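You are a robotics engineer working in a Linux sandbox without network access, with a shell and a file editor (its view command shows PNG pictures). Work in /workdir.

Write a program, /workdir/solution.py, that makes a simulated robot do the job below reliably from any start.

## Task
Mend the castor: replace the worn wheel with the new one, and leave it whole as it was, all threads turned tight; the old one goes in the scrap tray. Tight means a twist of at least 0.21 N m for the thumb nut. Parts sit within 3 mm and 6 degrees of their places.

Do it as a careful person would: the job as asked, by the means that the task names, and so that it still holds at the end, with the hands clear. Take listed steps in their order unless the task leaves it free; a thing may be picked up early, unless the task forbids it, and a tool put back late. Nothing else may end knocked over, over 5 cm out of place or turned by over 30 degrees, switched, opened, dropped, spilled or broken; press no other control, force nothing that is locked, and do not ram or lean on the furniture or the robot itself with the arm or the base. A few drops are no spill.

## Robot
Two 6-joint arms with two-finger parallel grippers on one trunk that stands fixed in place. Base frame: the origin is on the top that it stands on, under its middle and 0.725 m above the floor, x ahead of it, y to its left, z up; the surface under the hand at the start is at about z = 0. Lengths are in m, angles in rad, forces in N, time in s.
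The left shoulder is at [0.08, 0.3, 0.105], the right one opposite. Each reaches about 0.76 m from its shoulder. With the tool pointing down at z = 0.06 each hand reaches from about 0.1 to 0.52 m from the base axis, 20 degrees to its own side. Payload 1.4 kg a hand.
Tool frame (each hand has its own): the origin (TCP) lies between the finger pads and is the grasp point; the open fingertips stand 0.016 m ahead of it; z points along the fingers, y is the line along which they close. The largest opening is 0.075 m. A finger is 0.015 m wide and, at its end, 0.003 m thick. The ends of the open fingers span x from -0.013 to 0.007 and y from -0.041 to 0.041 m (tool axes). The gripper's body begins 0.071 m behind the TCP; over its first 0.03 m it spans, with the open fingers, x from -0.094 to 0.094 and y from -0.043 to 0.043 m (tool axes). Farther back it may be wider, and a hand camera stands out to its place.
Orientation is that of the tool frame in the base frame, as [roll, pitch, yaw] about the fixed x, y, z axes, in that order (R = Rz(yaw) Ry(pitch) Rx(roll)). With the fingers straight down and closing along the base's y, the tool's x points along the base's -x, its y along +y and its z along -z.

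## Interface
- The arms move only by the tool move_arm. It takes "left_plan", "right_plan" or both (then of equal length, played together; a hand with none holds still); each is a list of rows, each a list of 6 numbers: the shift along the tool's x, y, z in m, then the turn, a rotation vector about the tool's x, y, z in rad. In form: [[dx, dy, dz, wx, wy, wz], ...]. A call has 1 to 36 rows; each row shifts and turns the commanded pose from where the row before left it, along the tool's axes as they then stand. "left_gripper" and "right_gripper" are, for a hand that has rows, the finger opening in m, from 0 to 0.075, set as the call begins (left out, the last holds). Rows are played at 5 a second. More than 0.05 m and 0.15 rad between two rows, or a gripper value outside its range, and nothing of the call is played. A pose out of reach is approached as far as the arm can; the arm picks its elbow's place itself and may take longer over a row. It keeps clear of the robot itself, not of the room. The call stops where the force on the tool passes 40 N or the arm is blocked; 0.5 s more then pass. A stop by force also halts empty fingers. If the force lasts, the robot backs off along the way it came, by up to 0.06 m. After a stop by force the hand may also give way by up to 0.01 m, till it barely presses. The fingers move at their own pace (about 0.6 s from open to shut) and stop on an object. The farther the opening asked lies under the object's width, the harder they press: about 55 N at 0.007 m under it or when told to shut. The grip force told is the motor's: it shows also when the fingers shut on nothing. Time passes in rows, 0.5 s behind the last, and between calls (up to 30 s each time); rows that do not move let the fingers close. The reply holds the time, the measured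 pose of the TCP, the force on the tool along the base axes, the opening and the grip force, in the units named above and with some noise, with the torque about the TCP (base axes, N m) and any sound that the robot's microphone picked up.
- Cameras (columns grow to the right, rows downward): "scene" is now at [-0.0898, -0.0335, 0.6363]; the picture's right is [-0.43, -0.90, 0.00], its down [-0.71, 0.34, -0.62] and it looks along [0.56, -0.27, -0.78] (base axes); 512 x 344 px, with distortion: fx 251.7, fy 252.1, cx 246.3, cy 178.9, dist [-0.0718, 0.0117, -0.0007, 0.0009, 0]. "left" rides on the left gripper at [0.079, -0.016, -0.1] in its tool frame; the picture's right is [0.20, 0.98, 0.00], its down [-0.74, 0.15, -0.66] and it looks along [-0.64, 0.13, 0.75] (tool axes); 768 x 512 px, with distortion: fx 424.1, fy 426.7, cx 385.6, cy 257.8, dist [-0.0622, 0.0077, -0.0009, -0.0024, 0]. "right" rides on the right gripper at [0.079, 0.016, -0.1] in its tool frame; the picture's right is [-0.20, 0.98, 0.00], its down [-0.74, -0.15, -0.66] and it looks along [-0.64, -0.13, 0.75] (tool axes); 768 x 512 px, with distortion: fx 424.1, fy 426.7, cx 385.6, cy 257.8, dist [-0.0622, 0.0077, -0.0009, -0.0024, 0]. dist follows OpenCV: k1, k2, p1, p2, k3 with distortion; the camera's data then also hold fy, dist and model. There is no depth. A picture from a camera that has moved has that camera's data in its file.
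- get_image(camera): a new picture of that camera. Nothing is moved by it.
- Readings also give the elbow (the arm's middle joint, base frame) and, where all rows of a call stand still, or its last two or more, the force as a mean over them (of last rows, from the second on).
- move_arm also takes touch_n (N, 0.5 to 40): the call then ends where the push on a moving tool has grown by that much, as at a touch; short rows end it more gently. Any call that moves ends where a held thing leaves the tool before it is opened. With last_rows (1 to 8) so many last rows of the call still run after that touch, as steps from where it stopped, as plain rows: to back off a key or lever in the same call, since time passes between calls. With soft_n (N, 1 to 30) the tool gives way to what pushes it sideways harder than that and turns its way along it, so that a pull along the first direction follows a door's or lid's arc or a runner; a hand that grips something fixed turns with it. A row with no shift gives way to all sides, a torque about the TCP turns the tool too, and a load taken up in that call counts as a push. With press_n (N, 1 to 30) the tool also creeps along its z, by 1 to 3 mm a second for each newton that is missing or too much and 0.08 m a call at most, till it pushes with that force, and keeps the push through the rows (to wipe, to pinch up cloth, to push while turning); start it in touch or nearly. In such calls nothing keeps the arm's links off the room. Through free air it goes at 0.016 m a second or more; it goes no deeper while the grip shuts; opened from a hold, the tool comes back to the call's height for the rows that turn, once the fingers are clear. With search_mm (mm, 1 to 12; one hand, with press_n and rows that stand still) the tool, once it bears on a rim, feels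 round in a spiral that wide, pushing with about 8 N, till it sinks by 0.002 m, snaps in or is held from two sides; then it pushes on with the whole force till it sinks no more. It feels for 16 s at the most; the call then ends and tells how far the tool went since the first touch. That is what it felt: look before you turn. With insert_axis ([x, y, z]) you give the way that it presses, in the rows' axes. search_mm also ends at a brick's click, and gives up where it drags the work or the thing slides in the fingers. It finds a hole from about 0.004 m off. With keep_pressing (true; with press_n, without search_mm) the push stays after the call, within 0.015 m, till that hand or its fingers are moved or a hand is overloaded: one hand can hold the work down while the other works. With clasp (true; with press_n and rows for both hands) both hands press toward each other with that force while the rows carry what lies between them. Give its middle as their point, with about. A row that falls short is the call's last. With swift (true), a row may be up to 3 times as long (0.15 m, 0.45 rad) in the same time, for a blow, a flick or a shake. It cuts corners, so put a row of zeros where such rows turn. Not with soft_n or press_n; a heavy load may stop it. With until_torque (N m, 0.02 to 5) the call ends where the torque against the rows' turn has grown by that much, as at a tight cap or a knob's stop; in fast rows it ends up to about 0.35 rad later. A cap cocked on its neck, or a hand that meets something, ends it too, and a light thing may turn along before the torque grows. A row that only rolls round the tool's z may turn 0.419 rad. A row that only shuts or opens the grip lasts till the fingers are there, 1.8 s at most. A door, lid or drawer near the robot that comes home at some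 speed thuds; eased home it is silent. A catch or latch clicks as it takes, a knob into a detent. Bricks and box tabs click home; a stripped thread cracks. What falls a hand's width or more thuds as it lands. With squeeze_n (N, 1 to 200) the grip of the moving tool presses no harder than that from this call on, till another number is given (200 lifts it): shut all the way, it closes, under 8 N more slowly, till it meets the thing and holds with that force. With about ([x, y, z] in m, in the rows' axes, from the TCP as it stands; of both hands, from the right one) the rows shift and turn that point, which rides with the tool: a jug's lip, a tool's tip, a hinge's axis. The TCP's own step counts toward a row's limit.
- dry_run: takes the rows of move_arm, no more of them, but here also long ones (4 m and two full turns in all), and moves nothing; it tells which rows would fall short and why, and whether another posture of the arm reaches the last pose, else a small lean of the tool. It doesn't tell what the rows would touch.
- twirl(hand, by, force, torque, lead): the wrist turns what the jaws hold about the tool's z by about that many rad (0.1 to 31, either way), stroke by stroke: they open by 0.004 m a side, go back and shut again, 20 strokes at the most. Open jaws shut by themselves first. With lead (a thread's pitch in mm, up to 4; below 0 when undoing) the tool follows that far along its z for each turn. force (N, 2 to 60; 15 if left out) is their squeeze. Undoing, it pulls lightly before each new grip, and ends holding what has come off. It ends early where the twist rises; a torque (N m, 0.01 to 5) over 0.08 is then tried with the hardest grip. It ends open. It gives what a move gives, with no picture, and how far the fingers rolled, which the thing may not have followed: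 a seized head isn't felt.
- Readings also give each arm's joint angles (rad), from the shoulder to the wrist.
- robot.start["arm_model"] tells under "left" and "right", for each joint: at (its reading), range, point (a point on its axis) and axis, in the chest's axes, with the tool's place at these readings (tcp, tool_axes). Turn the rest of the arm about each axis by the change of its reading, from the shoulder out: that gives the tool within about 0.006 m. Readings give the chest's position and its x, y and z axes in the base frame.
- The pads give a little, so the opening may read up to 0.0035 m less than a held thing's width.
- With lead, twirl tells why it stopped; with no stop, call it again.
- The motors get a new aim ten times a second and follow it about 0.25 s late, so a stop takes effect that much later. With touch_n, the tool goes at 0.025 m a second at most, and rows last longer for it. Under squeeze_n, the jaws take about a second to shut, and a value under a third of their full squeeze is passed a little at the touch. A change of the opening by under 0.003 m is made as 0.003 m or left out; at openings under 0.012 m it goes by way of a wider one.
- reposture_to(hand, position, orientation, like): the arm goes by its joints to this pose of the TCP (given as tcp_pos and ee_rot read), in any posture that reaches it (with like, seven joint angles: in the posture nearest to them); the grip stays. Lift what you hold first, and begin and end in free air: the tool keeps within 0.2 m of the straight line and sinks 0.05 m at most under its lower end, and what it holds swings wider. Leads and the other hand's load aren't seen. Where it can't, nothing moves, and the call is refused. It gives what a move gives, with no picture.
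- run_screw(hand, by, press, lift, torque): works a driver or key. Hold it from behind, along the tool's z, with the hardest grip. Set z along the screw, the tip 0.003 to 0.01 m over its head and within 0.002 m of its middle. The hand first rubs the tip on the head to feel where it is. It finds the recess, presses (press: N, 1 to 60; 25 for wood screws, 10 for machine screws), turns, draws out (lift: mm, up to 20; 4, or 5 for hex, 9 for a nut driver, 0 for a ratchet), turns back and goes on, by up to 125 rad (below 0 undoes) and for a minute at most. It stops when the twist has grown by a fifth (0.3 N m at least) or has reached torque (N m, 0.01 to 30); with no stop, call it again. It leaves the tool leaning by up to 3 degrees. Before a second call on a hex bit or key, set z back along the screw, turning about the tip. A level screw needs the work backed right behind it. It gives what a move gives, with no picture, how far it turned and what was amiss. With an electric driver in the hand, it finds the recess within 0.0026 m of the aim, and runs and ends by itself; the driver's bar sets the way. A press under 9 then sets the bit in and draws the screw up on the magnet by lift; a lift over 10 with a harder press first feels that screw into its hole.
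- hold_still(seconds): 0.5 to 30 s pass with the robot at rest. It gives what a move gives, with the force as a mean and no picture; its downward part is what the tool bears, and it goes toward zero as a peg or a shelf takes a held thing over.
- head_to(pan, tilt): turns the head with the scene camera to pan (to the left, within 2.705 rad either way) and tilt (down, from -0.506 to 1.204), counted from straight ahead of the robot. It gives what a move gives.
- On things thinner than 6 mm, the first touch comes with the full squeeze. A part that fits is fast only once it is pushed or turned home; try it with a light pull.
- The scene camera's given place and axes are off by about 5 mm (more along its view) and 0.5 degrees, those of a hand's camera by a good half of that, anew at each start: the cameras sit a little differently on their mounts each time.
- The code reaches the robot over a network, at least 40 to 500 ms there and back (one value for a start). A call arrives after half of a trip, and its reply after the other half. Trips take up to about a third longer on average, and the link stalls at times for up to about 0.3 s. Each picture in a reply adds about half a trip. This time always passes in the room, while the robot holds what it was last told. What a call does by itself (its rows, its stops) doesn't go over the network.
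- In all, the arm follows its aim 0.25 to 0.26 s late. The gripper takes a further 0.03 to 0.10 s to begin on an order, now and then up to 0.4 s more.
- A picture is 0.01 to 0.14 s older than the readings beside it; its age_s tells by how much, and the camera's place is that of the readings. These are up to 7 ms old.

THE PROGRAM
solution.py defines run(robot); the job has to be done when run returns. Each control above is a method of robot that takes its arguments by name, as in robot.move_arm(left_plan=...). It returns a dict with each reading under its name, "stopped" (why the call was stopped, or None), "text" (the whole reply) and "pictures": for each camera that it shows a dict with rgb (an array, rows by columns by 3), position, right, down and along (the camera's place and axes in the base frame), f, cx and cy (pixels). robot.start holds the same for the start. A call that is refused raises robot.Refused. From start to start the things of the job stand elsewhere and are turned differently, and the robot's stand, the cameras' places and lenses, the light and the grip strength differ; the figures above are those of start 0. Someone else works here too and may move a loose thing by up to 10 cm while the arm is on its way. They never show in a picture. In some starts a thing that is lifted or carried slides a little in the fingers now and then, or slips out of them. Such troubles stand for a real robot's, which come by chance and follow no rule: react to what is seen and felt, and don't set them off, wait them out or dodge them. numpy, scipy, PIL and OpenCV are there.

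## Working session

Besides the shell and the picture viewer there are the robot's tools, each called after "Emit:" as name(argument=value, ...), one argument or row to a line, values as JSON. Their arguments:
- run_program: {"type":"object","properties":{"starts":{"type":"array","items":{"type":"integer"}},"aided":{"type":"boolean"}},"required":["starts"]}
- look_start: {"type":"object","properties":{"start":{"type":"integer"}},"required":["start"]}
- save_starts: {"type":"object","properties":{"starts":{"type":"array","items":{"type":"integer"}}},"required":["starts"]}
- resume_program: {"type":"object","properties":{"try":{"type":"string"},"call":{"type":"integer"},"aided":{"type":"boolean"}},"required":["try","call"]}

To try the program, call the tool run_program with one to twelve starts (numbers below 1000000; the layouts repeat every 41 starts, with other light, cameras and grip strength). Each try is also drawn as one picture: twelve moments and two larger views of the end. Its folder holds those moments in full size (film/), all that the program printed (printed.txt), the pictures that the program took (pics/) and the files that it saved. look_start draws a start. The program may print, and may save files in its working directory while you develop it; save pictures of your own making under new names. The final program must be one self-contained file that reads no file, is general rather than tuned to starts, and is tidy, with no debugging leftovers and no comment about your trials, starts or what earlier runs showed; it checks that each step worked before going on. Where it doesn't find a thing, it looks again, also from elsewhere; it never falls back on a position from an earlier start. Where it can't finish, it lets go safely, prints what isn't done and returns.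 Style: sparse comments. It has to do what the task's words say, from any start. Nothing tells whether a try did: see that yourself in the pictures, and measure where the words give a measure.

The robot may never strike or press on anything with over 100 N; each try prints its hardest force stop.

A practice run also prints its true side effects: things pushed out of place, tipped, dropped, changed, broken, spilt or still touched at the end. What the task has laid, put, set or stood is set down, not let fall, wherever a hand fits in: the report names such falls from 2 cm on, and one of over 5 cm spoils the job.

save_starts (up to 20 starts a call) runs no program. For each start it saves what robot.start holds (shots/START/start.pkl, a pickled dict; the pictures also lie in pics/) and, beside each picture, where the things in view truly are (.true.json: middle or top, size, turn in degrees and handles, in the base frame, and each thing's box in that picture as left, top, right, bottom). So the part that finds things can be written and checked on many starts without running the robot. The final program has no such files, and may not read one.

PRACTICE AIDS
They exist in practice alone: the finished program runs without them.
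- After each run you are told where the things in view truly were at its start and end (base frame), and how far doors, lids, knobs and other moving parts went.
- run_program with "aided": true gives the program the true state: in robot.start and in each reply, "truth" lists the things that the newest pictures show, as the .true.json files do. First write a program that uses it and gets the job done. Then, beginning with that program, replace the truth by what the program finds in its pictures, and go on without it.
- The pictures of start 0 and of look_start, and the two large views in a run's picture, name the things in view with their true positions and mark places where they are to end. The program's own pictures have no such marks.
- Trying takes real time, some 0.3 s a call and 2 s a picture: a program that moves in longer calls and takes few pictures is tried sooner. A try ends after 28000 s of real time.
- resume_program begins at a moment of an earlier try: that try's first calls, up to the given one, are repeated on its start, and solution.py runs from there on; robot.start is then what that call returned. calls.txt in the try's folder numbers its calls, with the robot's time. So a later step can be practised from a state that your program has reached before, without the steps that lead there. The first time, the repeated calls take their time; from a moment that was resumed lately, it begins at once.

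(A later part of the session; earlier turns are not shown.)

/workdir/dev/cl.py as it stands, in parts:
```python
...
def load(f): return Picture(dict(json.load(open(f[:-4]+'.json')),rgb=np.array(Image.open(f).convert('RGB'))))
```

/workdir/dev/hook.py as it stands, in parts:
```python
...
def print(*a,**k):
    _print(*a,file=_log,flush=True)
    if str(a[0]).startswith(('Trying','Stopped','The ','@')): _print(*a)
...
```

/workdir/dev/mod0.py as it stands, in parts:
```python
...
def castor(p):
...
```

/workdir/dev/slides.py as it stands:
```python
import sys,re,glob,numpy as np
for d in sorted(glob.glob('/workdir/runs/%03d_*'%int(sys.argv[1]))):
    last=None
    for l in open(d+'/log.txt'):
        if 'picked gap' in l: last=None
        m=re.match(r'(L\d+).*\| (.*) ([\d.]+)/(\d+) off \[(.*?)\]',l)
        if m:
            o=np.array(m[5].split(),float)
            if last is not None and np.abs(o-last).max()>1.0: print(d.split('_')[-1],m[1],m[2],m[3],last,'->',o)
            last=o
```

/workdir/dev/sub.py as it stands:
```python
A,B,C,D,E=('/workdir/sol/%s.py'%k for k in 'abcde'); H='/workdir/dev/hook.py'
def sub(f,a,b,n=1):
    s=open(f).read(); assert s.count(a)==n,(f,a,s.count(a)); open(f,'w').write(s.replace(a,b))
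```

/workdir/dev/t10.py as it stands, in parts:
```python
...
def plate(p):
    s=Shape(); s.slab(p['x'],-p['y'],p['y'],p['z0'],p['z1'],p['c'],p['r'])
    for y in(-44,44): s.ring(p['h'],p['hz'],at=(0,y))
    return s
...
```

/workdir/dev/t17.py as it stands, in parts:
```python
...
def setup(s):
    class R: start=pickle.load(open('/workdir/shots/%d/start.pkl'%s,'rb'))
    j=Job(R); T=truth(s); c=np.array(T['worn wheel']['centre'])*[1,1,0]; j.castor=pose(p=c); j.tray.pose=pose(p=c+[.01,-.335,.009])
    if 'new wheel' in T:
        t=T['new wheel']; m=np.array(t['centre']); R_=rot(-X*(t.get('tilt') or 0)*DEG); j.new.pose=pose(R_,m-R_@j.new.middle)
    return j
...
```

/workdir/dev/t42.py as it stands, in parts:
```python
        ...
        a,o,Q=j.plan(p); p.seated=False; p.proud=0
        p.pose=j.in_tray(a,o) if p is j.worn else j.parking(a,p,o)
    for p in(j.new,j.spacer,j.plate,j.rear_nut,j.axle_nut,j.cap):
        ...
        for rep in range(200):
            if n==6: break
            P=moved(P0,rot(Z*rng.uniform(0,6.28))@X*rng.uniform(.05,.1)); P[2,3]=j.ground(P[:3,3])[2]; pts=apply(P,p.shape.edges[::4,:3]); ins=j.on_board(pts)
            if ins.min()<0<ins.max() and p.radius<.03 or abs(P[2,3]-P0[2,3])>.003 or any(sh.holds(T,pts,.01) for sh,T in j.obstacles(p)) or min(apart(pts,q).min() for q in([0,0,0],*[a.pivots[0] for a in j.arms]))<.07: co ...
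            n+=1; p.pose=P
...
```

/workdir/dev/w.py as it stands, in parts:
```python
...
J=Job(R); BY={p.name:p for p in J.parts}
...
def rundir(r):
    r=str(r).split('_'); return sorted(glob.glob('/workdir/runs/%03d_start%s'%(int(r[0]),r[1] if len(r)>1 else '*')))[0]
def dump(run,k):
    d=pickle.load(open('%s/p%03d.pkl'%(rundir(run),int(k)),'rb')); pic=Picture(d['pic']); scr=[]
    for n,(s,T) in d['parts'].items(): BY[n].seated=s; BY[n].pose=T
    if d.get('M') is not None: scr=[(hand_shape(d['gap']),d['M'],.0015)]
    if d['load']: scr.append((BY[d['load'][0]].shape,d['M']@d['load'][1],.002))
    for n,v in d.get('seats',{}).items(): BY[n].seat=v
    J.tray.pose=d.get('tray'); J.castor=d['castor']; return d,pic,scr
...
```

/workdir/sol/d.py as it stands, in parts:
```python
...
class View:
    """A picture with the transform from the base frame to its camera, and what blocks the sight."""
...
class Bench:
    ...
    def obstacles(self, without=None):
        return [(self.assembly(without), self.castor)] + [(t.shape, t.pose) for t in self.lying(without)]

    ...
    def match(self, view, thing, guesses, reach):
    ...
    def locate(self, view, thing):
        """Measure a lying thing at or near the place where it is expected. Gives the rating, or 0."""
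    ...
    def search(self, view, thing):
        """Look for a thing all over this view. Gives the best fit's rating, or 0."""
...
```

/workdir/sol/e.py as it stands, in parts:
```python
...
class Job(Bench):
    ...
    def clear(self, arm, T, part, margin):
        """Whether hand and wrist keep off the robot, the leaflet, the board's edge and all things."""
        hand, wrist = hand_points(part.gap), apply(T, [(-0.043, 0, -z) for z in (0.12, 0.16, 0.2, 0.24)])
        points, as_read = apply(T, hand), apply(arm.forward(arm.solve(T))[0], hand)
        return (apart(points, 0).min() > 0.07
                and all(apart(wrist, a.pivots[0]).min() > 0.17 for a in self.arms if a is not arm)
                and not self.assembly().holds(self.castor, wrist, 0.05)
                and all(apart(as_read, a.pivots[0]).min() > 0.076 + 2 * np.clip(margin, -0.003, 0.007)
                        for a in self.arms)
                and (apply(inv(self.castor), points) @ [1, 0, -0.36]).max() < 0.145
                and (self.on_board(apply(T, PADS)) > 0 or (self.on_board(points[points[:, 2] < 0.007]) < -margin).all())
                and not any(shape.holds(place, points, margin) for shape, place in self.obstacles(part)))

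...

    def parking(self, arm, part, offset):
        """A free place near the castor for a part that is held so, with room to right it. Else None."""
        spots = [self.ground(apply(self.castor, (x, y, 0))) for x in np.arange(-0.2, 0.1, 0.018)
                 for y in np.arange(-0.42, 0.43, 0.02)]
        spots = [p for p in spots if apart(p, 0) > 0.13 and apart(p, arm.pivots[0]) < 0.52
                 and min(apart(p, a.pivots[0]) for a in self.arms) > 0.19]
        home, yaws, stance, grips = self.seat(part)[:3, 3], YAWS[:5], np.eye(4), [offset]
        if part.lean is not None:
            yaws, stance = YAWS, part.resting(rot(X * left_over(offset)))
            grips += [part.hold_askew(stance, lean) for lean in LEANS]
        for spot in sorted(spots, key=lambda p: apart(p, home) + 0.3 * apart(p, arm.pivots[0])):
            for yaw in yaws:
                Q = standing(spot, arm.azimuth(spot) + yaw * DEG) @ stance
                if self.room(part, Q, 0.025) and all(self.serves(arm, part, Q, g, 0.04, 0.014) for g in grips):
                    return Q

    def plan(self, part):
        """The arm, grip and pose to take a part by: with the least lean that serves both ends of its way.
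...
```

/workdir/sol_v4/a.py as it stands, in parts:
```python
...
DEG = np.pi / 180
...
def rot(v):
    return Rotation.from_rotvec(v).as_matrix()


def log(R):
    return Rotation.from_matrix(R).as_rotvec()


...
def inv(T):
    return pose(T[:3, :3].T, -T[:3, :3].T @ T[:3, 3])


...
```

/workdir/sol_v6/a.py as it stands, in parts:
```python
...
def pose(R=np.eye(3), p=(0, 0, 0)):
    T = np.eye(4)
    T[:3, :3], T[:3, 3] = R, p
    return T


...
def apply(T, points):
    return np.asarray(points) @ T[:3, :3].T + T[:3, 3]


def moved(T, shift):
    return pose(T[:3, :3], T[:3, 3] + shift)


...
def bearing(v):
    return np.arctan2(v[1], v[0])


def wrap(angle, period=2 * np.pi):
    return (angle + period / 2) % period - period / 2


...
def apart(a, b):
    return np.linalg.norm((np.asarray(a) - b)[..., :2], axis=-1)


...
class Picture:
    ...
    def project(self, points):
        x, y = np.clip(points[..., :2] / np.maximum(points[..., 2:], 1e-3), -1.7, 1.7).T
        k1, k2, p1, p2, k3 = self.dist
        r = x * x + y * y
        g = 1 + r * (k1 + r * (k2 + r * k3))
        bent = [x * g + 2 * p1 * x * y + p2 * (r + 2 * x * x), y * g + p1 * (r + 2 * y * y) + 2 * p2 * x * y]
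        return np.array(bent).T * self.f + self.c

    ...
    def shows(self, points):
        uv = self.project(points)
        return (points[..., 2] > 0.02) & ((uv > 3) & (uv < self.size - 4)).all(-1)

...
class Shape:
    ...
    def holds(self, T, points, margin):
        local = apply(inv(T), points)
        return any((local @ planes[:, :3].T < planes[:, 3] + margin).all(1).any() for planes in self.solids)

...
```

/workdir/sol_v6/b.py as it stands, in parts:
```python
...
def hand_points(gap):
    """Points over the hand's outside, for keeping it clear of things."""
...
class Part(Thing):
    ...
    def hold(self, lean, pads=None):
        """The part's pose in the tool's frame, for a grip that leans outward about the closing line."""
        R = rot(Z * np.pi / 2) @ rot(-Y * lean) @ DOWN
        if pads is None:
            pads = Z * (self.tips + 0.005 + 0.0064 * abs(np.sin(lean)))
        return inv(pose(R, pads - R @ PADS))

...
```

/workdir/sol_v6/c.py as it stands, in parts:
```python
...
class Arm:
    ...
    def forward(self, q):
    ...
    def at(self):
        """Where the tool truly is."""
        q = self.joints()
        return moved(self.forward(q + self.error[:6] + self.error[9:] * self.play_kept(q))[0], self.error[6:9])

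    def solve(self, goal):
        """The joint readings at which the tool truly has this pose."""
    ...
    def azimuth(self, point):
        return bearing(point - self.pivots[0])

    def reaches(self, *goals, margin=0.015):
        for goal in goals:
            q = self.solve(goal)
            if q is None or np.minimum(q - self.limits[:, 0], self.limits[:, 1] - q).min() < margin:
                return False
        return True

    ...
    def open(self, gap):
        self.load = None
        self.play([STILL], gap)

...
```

```bash
cd /workdir; sed -i 's/ins.min()<0<ins.max() and p.radius<.03 or/ins.min()<0.003<ins.max()+.006 and p.radius<.062+(p is j.plate) or/; s/if n==6: break/if n==8: break/; s/        p.pose=j.in_tray(a,o) if p is j.worn else j.parking(a,p,o)$/&; out.append("%s%s(%d,%d)"%(p.name[:2],a.name[0],*(p.pose-j.castor)[:2,3]*1e3)*(p is not j.worn))/' dev/t42.py
export OMP_NUM_THREADS=1; r(){ (timeout 280 python3 dev/t42.py 0 1 3 4 2  > /tmp/b1.txt &  timeout 280 python3 dev/t42.py 5 17 34 37 14 > /tmp/b2.txt; wait); cat /tmp/b[12].txt; cat /tmp/b[12].txt | grep -o "F(" | wc -l; }; r | tail -1
cd dev; python3 - <<'P'
from sub import *
sub(E,'''        spots = [p for p in spots if apart(p, 0) > 0.13 and apart(p, arm.pivots[0]) < 0.52
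                 and min(apart(p, a.pivots[0]) for a in self.arms) > 0.19]
''','''
        def cramped(p):
            return max(0, 0.2 - apart(p, 0), *(0.26 - apart(p, a.pivots[0]) for a in self.arms))

        spots = [p for p in spots if cramped(p) < 0.07 and apart(p, arm.pivots[0]) < 0.52]
''')
sub(E,'''apart(p, home) + 0.3 * apart(p, arm.pivots[0])):''','''apart(p, home) + 0.3 * apart(p, arm.pivots[0]) + 4 * cramped(p)):''')
P
cd ..; r
```

```text
26
0 (0.30,-0.115) car(87,-179) axr(-146,40) rer(-146,-420) sir(-146,200) spr(-56,240)  ne:........ sp:........ si:rF(-236,235).F(-220,244)..F(-236,234)F(-184,166) re:........ ax:....F(-244,47)..F(-201,122) ca:........ 102s
1 (0.25,0.035) cal(33,120) axl(69,180) rer(87,-199) sir(-146,-119) spl(69,240)  ne:........ sp:........ si:F(-198,-188).F(-189,-147)F(-190,-204)F(-179,-172).F(-167,-174)F(-151,-49) re:........ ax:........ ca:........ 51s
3 (0.30,-0.015) car(-74,100) axr(-2,120) rer(87,-199) sir(-146,-59) spr(-146,60)  ne:........ sp:.F(-202,67)F(-210,33)..... si:.F(-175,-121)F(-216,-104)F(-183,-126)F(-202,-80)F(-202,-58).. re:........ ax:........ ca:........ 104s
5 (0.30,0.085) cal(15,120) axl(87,120) rel(-146,0) sil(33,200) spl(15,260)  ne:........ sp:........ si:........ re:....F(-218,-48)... ax:........ ca:......F(-7,62). 88s
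17 (0.30,-0.065) car(-20,120) axr(51,120) rer(87,-199) sir(-146,-19) spr(-56,180)  ne:........ sp:........ si:F(-195,-99)F(-186,-100)F(-199,-26)F(-217,-28)F(-205,1)F(-204,46)F(-196,57). re:........ ax:........ ca:......F(-17,60). 57s
34 (0.25,-0.065) car(-56,100) axr(15,120) rer(87,-199) sir(87,100) spr(-20,160)  ne:........ sp:........ si:........ re:........ ax:........ ca:........ 35s
37 (0.30,0.035) cal(-20,120) axl(69,100) rer(87,-199) sir(-146,-119) spl(51,160)  ne:........ sp:........ si:...F(-181,-75)F(-181,-193)... re:........ ax:........ ca:........ 35s
14 (0.25,0.035) cal(33,120) axl(69,180) rer(87,-199) sir(-146,-139) spl(69,240)  ne:........ sp:........ si:.F(-158,-83)F(-196,-195)F(-148,-86).F(-143,-44)F(-182,-176)F(-207,-167) re:........ ax:........ ca:........ 43s
37
```

```bash
cd /workdir; cat > dev/t43.py <<'P'
import sys; sys.path.insert(0,'/workdir/dev')
from t17 import *
def why(j,arm,part,G,rise=.035):
    q=arm.solve(G)
    if q is None: return 'reach'
    for g in (G,moved(G,Z*rise)):
        if not arm.reaches(g,margin=.03):
            q=arm.solve(g); return 'reach' if q is None else 'lim%d'%np.argmin(np.minimum(q-arm.limits[:,0],arm.limits[:,1]-q))
    hand=hand_points(part.gap); pts,ar=apply(G,hand),apply(arm.forward(q)[0],hand)
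    ob=max([m for m in (-9,-2,2,7,14) if not any(s.holds(T,pts,m/1e3) for s,T in j.obstacles(part))],default=-99)
    return 'sh%.0f m%.0f ob%d'%(1e3*min(apart(ar,a.pivots[0]).min() for a in j.arms),1e3*apart(pts,0).min(),ob)
for s,xy in ((3,[(-175,-121),(-202,-58)]),(17,[(-195,-99),(-204,46)]),(14,[(-158,-83),(-143,-44),(-182,-176)])):
    j=setup(s); rng=np.random.default_rng(s)
    for a in j.arms: a.error[:9]=rng.normal(0,1,9)*np.r_[np.array([1,.5,.5,2,2,3])*DEG,[.005]*3]
    for p in(j.cap,j.axle_nut,j.rear_nut,j.plate):
        a,o,Q=j.plan(p); p.seated=False; p.pose=j.parking(a,p,o)
    P0=p.pose; print(s,'yaw',round(wrap(bearing(P0[:3,1])-a.azimuth(P0[:3,3]))/DEG))
    for x,y in xy:
        P=pose(P0[:3,:3],j.castor[:3,3]+[x/1e3,y/1e3,0])
        for arm in j.arms:
            for turn in (0,np.pi):
                Q=P@pose(rot(Z*turn)); yw=round(wrap(bearing(Q[:3,1])-arm.azimuth(Q[:3,3]))/DEG)
                if abs(yw)<118: print('  ',P[:2,3].round(3),arm.name[0],yw,[why(j,arm,p,Q@inv(p.hold(l*DEG))) for l in (-30,-15,0,15,30)])
P
python3 dev/t43.py
```

```text
3 yaw 30
   [ 0.125 -0.136] l -1 ['reach', 'reach', 'lim3', 'sh106 m67 ob14', 'sh125 m63 ob14']
   [ 0.125 -0.136] r 29 ['sh111 m65 ob14', 'sh82 m70 ob14', 'sh60 m81 ob14', 'sh45 m97 ob14', 'sh38 m117 ob14']
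   [ 0.098 -0.073] l 1 ['reach', 'lim3', 'sh135 m40 ob14', 'sh154 m40 ob14', 'sh176 m40 ob14']
   [ 0.098 -0.073] r 17 ['sh172 m40 ob14', 'sh142 m40 ob14', 'sh118 m40 ob14', 'sh100 m41 ob14', 'sh90 m53 ob14']
17 yaw 30
   [ 0.105 -0.164] l 1 ['reach', 'reach', 'lim3', 'sh75 m68 ob14', 'sh96 m60 ob14']
   [ 0.105 -0.164] r 25 ['sh76 m65 ob14', 'sh43 m73 ob14', 'sh17 m89 ob14', 'sh8 m108 ob14', 'sh5 m131 ob14']
   [ 0.096 -0.019] l 0 ['lim3', 'sh181 m45 ob14', 'sh197 m45 ob14', 'sh189 m45 ob14', 'sh178 m45 ob14']
   [ 0.096 -0.019] r 14 ['lim3', 'sh187 m45 ob14', 'sh159 m45 ob14', 'sh139 m45 ob14', 'sh128 m45 ob14']
14 yaw 0
   [ 0.092 -0.048] l -18 ['lim3', 'lim3', 'sh177 m52 ob14', 'sh197 m52 ob14', 'sh189 m52 ob14']
   [ 0.092 -0.048] r -5 ['lim3', 'sh178 m52 ob14', 'sh155 m52 ob14', 'sh138 m52 ob14', 'sh129 m52 ob14']
   [ 0.107 -0.009] l -21 ['lim3', 'sh202 m58 ob14', 'sh185 m58 ob14', 'sh164 m58 ob14', 'sh152 m58 ob14']
   [ 0.107 -0.009] r -4 ['lim3', 'sh182 m58 ob14', 'sh196 m58 ob14', 'sh180 m58 ob14', 'sh171 m58 ob14']
   [ 0.068 -0.141] l -14 ['reach', 'reach', 'lim3', 'sh101 m50 ob14', 'sh124 m50 ob14']
   [ 0.068 -0.141] r -10 ['sh110 m49 ob14', 'sh81 m51 ob14', 'sh58 m57 ob14', 'sh41 m69 ob14', 'sh32 m88 ob14']
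```

```bash
cd /workdir; cat > dev/t44.py <<'P'
import sys; sys.path.insert(0,'/workdir/dev')
from w import *
ims=[]
for run,k in (('45',14),('45',21),('45',17)):
    d,pic,scr=dump(run,k); im=pic.rgb[:,:,::-1].copy(); a=np.linspace(0,6.28,60)
    for c,rs in (((0,0),(.03,.05,.07)),((.06,.3),(.076,)),((.06,-.3),(.076,))):
        for r in rs:
            for z in (0,.09):
                P=apply(d['T'],np.c_[c[0]+r*np.cos(a),c[1]+r*np.sin(a),z+0*a])
                for u in pic.project(P[pic.shows(P)]): cv2.circle(im,tuple(u.astype(int)),1,(0,255,255) if z else (255,0,255),-1)
    ims.append(im[::-1,::-1])
f=sorted(glob.glob('/workdir/runs/051_start132/pics/*scene.png'))[-1]; import json
j=json.load(open(f[:-4]+'.json')); print(f,list(j)); j['rgb']=cv2.imread(f)[:,:,::-1]; j.setdefault('f',j.get('fx')); pic=Picture(j); im=cv2.resize(pic.rgb[:,:,::-1],None,fx=3,fy=3,interpolation=cv2.INTER_CUBIC)
for r in (.03,.05,.07):
    P=apply(inv(pic.pose),np.c_[r*np.cos(a),r*np.sin(a),0*a])
    for u in pic.project(P): cv2.circle(im,tuple((u*3+1).astype(int)),1,(255,0,255),-1)
cv2.imwrite('/workdir/pics/m.png',np.hstack([ims[0][:,:400],im[-512:,384:1152]]))
P
python3 dev/t44.py
```

```text
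/workdir/runs/051_start132/pics/009_scene.png ['position', 'right', 'down', 'along', 'f', 'cx', 'cy', 'fy', 'dist', 'model', 'age_s']
```

View /workdir/pics/m.png

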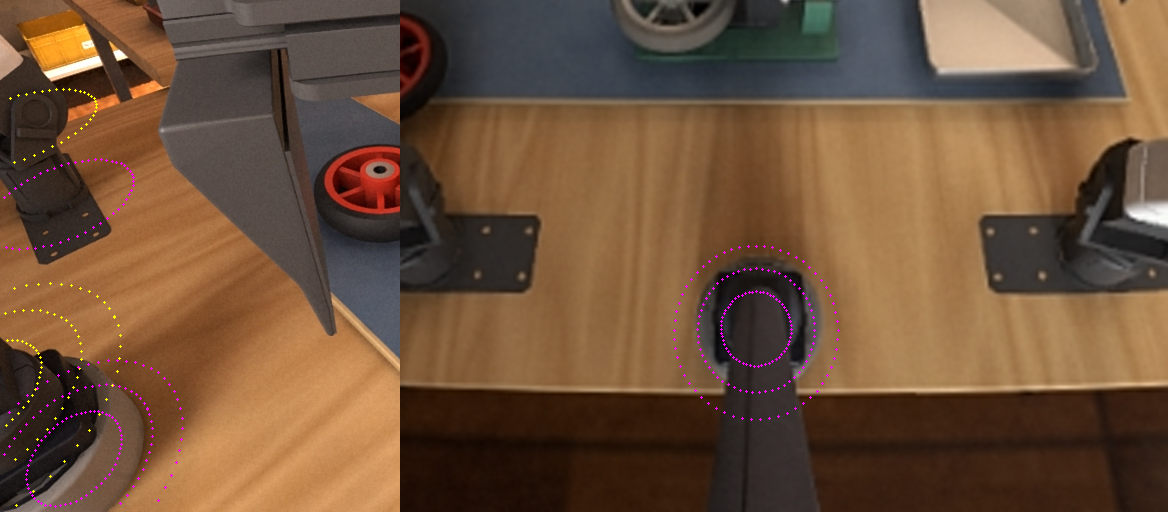

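```bash
cd /workdir; export OMP_NUM_THREADS=1; r(){ (timeout 280 python3 dev/t42.py 0 1 3 4 2 6 > /tmp/b1.txt &  timeout 280 python3 dev/t42.py 5 17 34 37 14 10 > /tmp/b2.txt; wait); cat /tmp/b[12].txt; cat /tmp/b[12].txt | grep -o "F(" | wc -l; }
cd dev; python3 - <<'P'
from sub import *
sub(E,'''
        def cramped(p):
            return max(0, 0.2 - apart(p, 0), *(0.26 - apart(p, a.pivots[0]) for a in self.arms))

        spots = [p for p in spots if cramped(p) < 0.07 and apart(p, arm.pivots[0]) < 0.52]
''','''        spots = [p for p in spots if self.elbow_room(p) > 0 and apart(p, arm.pivots[0]) < 0.52]
''')
sub(E,'''        for spot in sorted(spots, key=lambda p: apart(p, home) + 0.3 * apart(p, arm.pivots[0]) + 4 * cramped(p)):
''','''        spots.sort(key=lambda p: apart(p, home) + 0.3 * apart(p, arm.pivots[0])
                   - 4 * min(self.elbow_room(p), 0.04 + 1.5 * part.radius))
        for spot in spots:
''')
sub(E,'''    def parking(self''','''    def elbow_room(self, point):
        """How far a place is from being too near the robot to work at."""
        return min(apart(point, 0) - 0.13, *(apart(point, a.pivots[0]) - 0.19 for a in self.arms))

    def parking(self''')
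sub(E,'''apart(points, 0).min() > 0.07
''','''apart(points, 0).min() > 0.064 + np.clip(margin, -0.003, 0.007)
''')
P
cd ..; r
```

```text
0 (0.30,-0.115) car(-128,60) axr(87,-199) rer(-146,-420) sir(-146,200) spr(-56,240)  ne:........ sp:........ si:rF(-236,235)F(-220,244)...F(-236,234). re:........ ax:........ ca:...F(-227,67).... 83s
1 (0.25,0.035) cal(15,120) axl(87,100) rer(87,-199) sil(87,200) spl(15,200)  ne:........ sp:........ si:........ re:........ ax:........ ca:........ 38s
3 (0.30,-0.015) car(-74,100) axr(-2,120) rer(87,-199) sir(-146,-59) spr(-146,60)  ne:........ sp:..F(-210,33)..... si:..F(-216,-104)F(-183,-126)F(-202,-80)... re:........ ax:........ ca:........ 104s
5 (0.30,0.085) cal(-2,120) axl(69,100) rel(-146,0) sil(69,200) spl(-2,200)  ne:........ sp:........ si:........ re:..F(-218,-48)..... ax:F(91,5)....... ca:.......F(-8,57) 90s
17 (0.30,-0.065) car(-20,120) axr(51,120) rer(87,-199) sir(-146,-19) spr(-128,140)  ne:........ sp:........ si:.F(-201,-93)F(-207,-27)...F(-191,-62). re:........ ax:........ ca:........ 49s
34 (0.25,-0.065) car(-56,100) axr(15,120) rer(87,-199) sir(87,100) spr(-20,160)  ne:........ sp:........ si:........ re:........ ax:........ ca:........ 47s
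37 (0.30,0.035) cal(-38,120) axl(33,120) rer(87,-199) sir(-146,-119) spl(87,80)  ne:........ sp:........ si:........ re:........ ax:........ ca:........ 50s
14
```

```bash
cd /workdir; cat > dev/t45.py <<'P'
import sys,re; sys.path.insert(0,'/workdir/dev')
from w import *
tr=[];fa=[]
for s in sys.argv[1:]:
    key='51_'+s; k=0; n=0; looks=[]
    for l in open(rundir(key)+'/log.txt'):
        m=re.match(r'L(\d+) .*tcp \[(.*?)\]',l)
        if m: k=m[1]; looks.append((k,float(m[2].split()[2]),'|' in l))
        if 'loc   side plate 0' in l:
            d,pic,scr=dump(key,k)
            if J.plate.pose is not None and J.locate(View(pic,d['T'],scr),J.plate): f=J.plate.fit; tr.append('%.2f/%.2f/%d'%(f.score,f.least,f.hits))
    for k,z,held in looks[3:60:5]:
        d,pic,scr=dump(key,k); P=J.plate.pose; v=View(pic,d['T'],scr)
        if J.plate.seated or P is None: continue
        if J.search(v,J.plate):
            f=J.plate.fit; ok=apart(J.plate.pose[:3,3],P[:3,3])<.015; (tr if ok else fa).append('%s%.2f/%.2f/%d'%('S' if ok else s+'L'+k+':',f.score,f.least,f.hits))
    for k,z,held in looks[3:7]+looks[-12::4]:
        d,pic,scr=dump(key,k); v=View(pic,d['T'],scr); J.plate.seated=False
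        J.plate.pose=None; hide=(J.plate.shape,v.T@J.castor@pose(p=J.plate.seat),.003); v.screens=v.screens+[hide]
        if J.search(v,J.plate): f=J.plate.fit; fa.append('%sL%s:%.2f/%.2f/%d'%(s,k,f.score,f.least,f.hits))
print('TRUE',*tr); print('FALSE',*fa)
P
export OMP_NUM_THREADS=1; (timeout 550 python3 dev/t45.py 132 133 134 135 136 137 > /tmp/b1.txt &  timeout 550 python3 dev/t45.py 138 139 140 141 142 143 > /tmp/b2.txt; wait); cat /tmp/b[12].txt
```

```text
TRUE 0.59/0.40/71 0.76/0.56/108 0.60/0.37/70 0.58/0.44/70 0.58/0.49/68 0.76/0.69/81 0.74/0.67/80 0.78/0.66/84 0.77/0.66/82 S0.93/0.77/99 0.85/0.62/91 0.86/0.63/93 0.82/0.59/93 0.79/0.59/95 0.77/0.73/90 0.78/0.73/90 0.74/0.70/85 0.70/0.63/80 0.47/0.04/44 0.76/0.55/109 0.79/0.72/91 0.73/0.66/85 0.71/0.64/82 S0.86/0.46/41 S0.87/0.46/45 0.69/0.63/88 0.68/0.62/90 0.72/0.66/91 0.71/0.63/88 S0.91/0.36/40 0.84/0.70/97 0.83/0.67/97 0.75/0.56/93 0.73/0.49/88
FALSE 132L33:0.59/0.04/72 132L38:0.56/0.04/54 132L43:0.46/0.01/36 132L53:0.45/0.06/32 132L58:0.57/0.05/72 132L3:0.67/0.07/79 132L4:0.47/0.08/65 132L5:0.58/0.15/76 132L6:0.46/0.09/45 132L86:0.84/0.52/40 132L90:0.63/0.20/40 132L94:0.79/0.01/41 133L33:0.53/0.01/44 133L38:0.82/0.05/75 133L53:0.64/0.13/29 133L58:0.74/0.08/30 133L4:0.47/0.05/36 133L5:0.58/0.05/41 133L6:0.65/0.34/42 133L83:0.53/0.12/58 133L87:0.72/0.08/61 134L33:0.59/0.17/49 134L38:0.56/0.06/56 134L3:0.55/0.07/40 134L4:0.52/0.05/41 134L5:0.86/0.28/79 134L6:0.46/0.07/40 134L84:0.79/0.01/42 134L88:0.95/0.00/35 134L92:0.87/0.00/29 135L38:0.62/0.04/44 135L4:0.83/0.32/40 135L5:0.93/0.06/66 135L6:0.45/0.21/42 135L92:0.48/0.18/53 135L96:0.76/0.08/62 135L100:0.45/0.03/44 136L33:0.52/0.03/36 136L38:0.50/0.06/64 136L58:0.90/0.00/31 136L4:0.73/0.08/82 136L5:0.97/0.00/39 136L83:0.54/0.13/34 136L87:0.62/0.18/46 136L91:0.50/0.06/45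 137L38:0.56/0.07/71 137L43:0.48/0.02/53 137L48:0.50/0.06/51 137L53:0.90/0.00/32 137L58:0.57/0.01/29 137L5:0.90/0.03/71 137L6:0.49/0.04/48 137L83:0.61/0.02/37 137L87:0.64/0.07/35
TRUE 0.76/0.65/80 0.77/0.66/81 0.64/0.47/71 0.73/0.56/77 0.85/0.66/89 0.84/0.67/93 0.84/0.63/93 0.80/0.59/88 0.83/0.62/92 0.84/0.60/98 0.82/0.60/97 0.79/0.56/92 0.75/0.64/90 0.71/0.57/82 0.72/0.57/87 0.72/0.56/87 0.73/0.67/78 0.72/0.53/77 0.71/0.62/75 0.69/0.52/75 0.86/0.66/94 0.85/0.69/98 0.85/0.69/98 0.84/0.65/95
FALSE 138L33:0.90/0.53/36 138L38:0.74/0.00/40 138L43:0.53/0.02/40 138L53:0.64/0.10/47 138L58:0.77/0.14/32 138L3:0.68/0.11/64 138L5:0.57/0.00/45 138L6:0.52/0.08/47 138L86:0.68/0.17/41 138L90:0.93/0.02/35 138L94:0.65/0.16/52 139L38:0.76/0.01/47 139L43:0.51/0.19/44 139L48:0.56/0.15/45 139L53:0.55/0.02/32 139L58:0.63/0.00/57 139L3:0.63/0.11/59 139L4:0.57/0.13/51 139L5:0.49/0.08/66 139L6:0.47/0.02/40 139L87:0.71/0.04/63 139L91:0.62/0.05/45 140L33:0.70/0.01/44 140L38:0.71/0.00/41 140L43:0.73/0.06/72 140L48:0.68/0.13/63 140L58:0.60/0.06/46 140L4:0.69/0.09/90 140L5:0.94/0.00/36 140L6:0.46/0.02/39 140L83:0.59/0.11/58 140L91:0.59/0.03/43 141L33:0.67/0.03/45 141L38:0.97/0.00/33 141L48:0.65/0.09/37 141L53:0.88/0.14/30 141L58:0.49/0.07/32 141L3:0.51/0.18/42 141L4:0.69/0.07/89 141L5:0.87/0.12/42 141L6:0.52/0.35/42 141L83:0.46/0.07/64 141L87:0.74/0.07/66 141L91:0.77/0.23/53 142L33:0.57/0.12/34 142L38:0.77/0.02/46 142L43:0.71/0.23/65 142L53:0.69/0.14/91 142L58:0.72/0.04/54 142L4:0.69/0.12/44 142L5:0.46/0.12/39 142L6:0.58/0.20/42 142L86:0.86/0.00/30 142L94:0.51/0.12/48 143L33:0.50/0.17/36 143L38:0.52/0.14/67 143L43:0.78/0.01/45 143L53:0.49/0.16/55 143L58:0.59/0.07/35 143L3:0.72/0.19/89 143L4:0.49/0.20/36 143L6:0.88/0.03/62 143L84:0.49/0.17/60 143L88:0.70/0.10/67 143L92:0.62/0.12/46
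```

```bash
cd /workdir && ls && wc -l sol/*.py && cat dev/clean.sh dev/mk.sh dev/ev.sh && diff -rq sol sol_v6
```

```text
dev
mont.py
pics
runs
shots
sol
sol_v1
sol_v2
sol_v3
sol_v4
sol_v5
sol_v6
solution.py
solution_039.py
start0
summ.py
  373 sol/a.py
  230 sol/b.py
  210 sol/c.py
  231 sol/d.py
  648 sol/e.py
 1692 total
#!/bin/bash
cd /workdir; cat sol/a.py sol/b.py sol/c.py sol/d.py sol/e.py | grep -v -e 'if TRACE:' -e '# DEV$' > solution.py; python3 -m pyflakes solution.py 2>/dev/null; python3 -c "import ast;ast.parse(open('solution.py').read())"; awk 'length>115{print FILENAME": "FNR": "length}' solution.py; wc -l solution.py
#!/bin/bash
cd /workdir; cat sol/a.py sol/b.py sol/c.py sol/d.py sol/e.py "$@" > solution.py; python3 -c "import ast;ast.parse(open('solution.py').read())"
#!/bin/bash
for d in /workdir/runs/$(printf %03d $1)_*; do echo "== ${d##*/} taps $(awk '/^STEP/{s=$2} /lower False/{n[s]++} END{for(k=10;k<16;k++) printf "%d ",n[k]}' $d/log.txt)"; grep -nE "^(Trying|Stopped|Traceback)|NOT FOUND|GRIP|slipped|reach" $d/log.txt | cut -c1-130 | head -${2:-12}; done
python3 /workdir/dev/slides.py $1
Files sol/d.py and sol_v6/d.py differ
Files sol/e.py and sol_v6/e.py differ
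```

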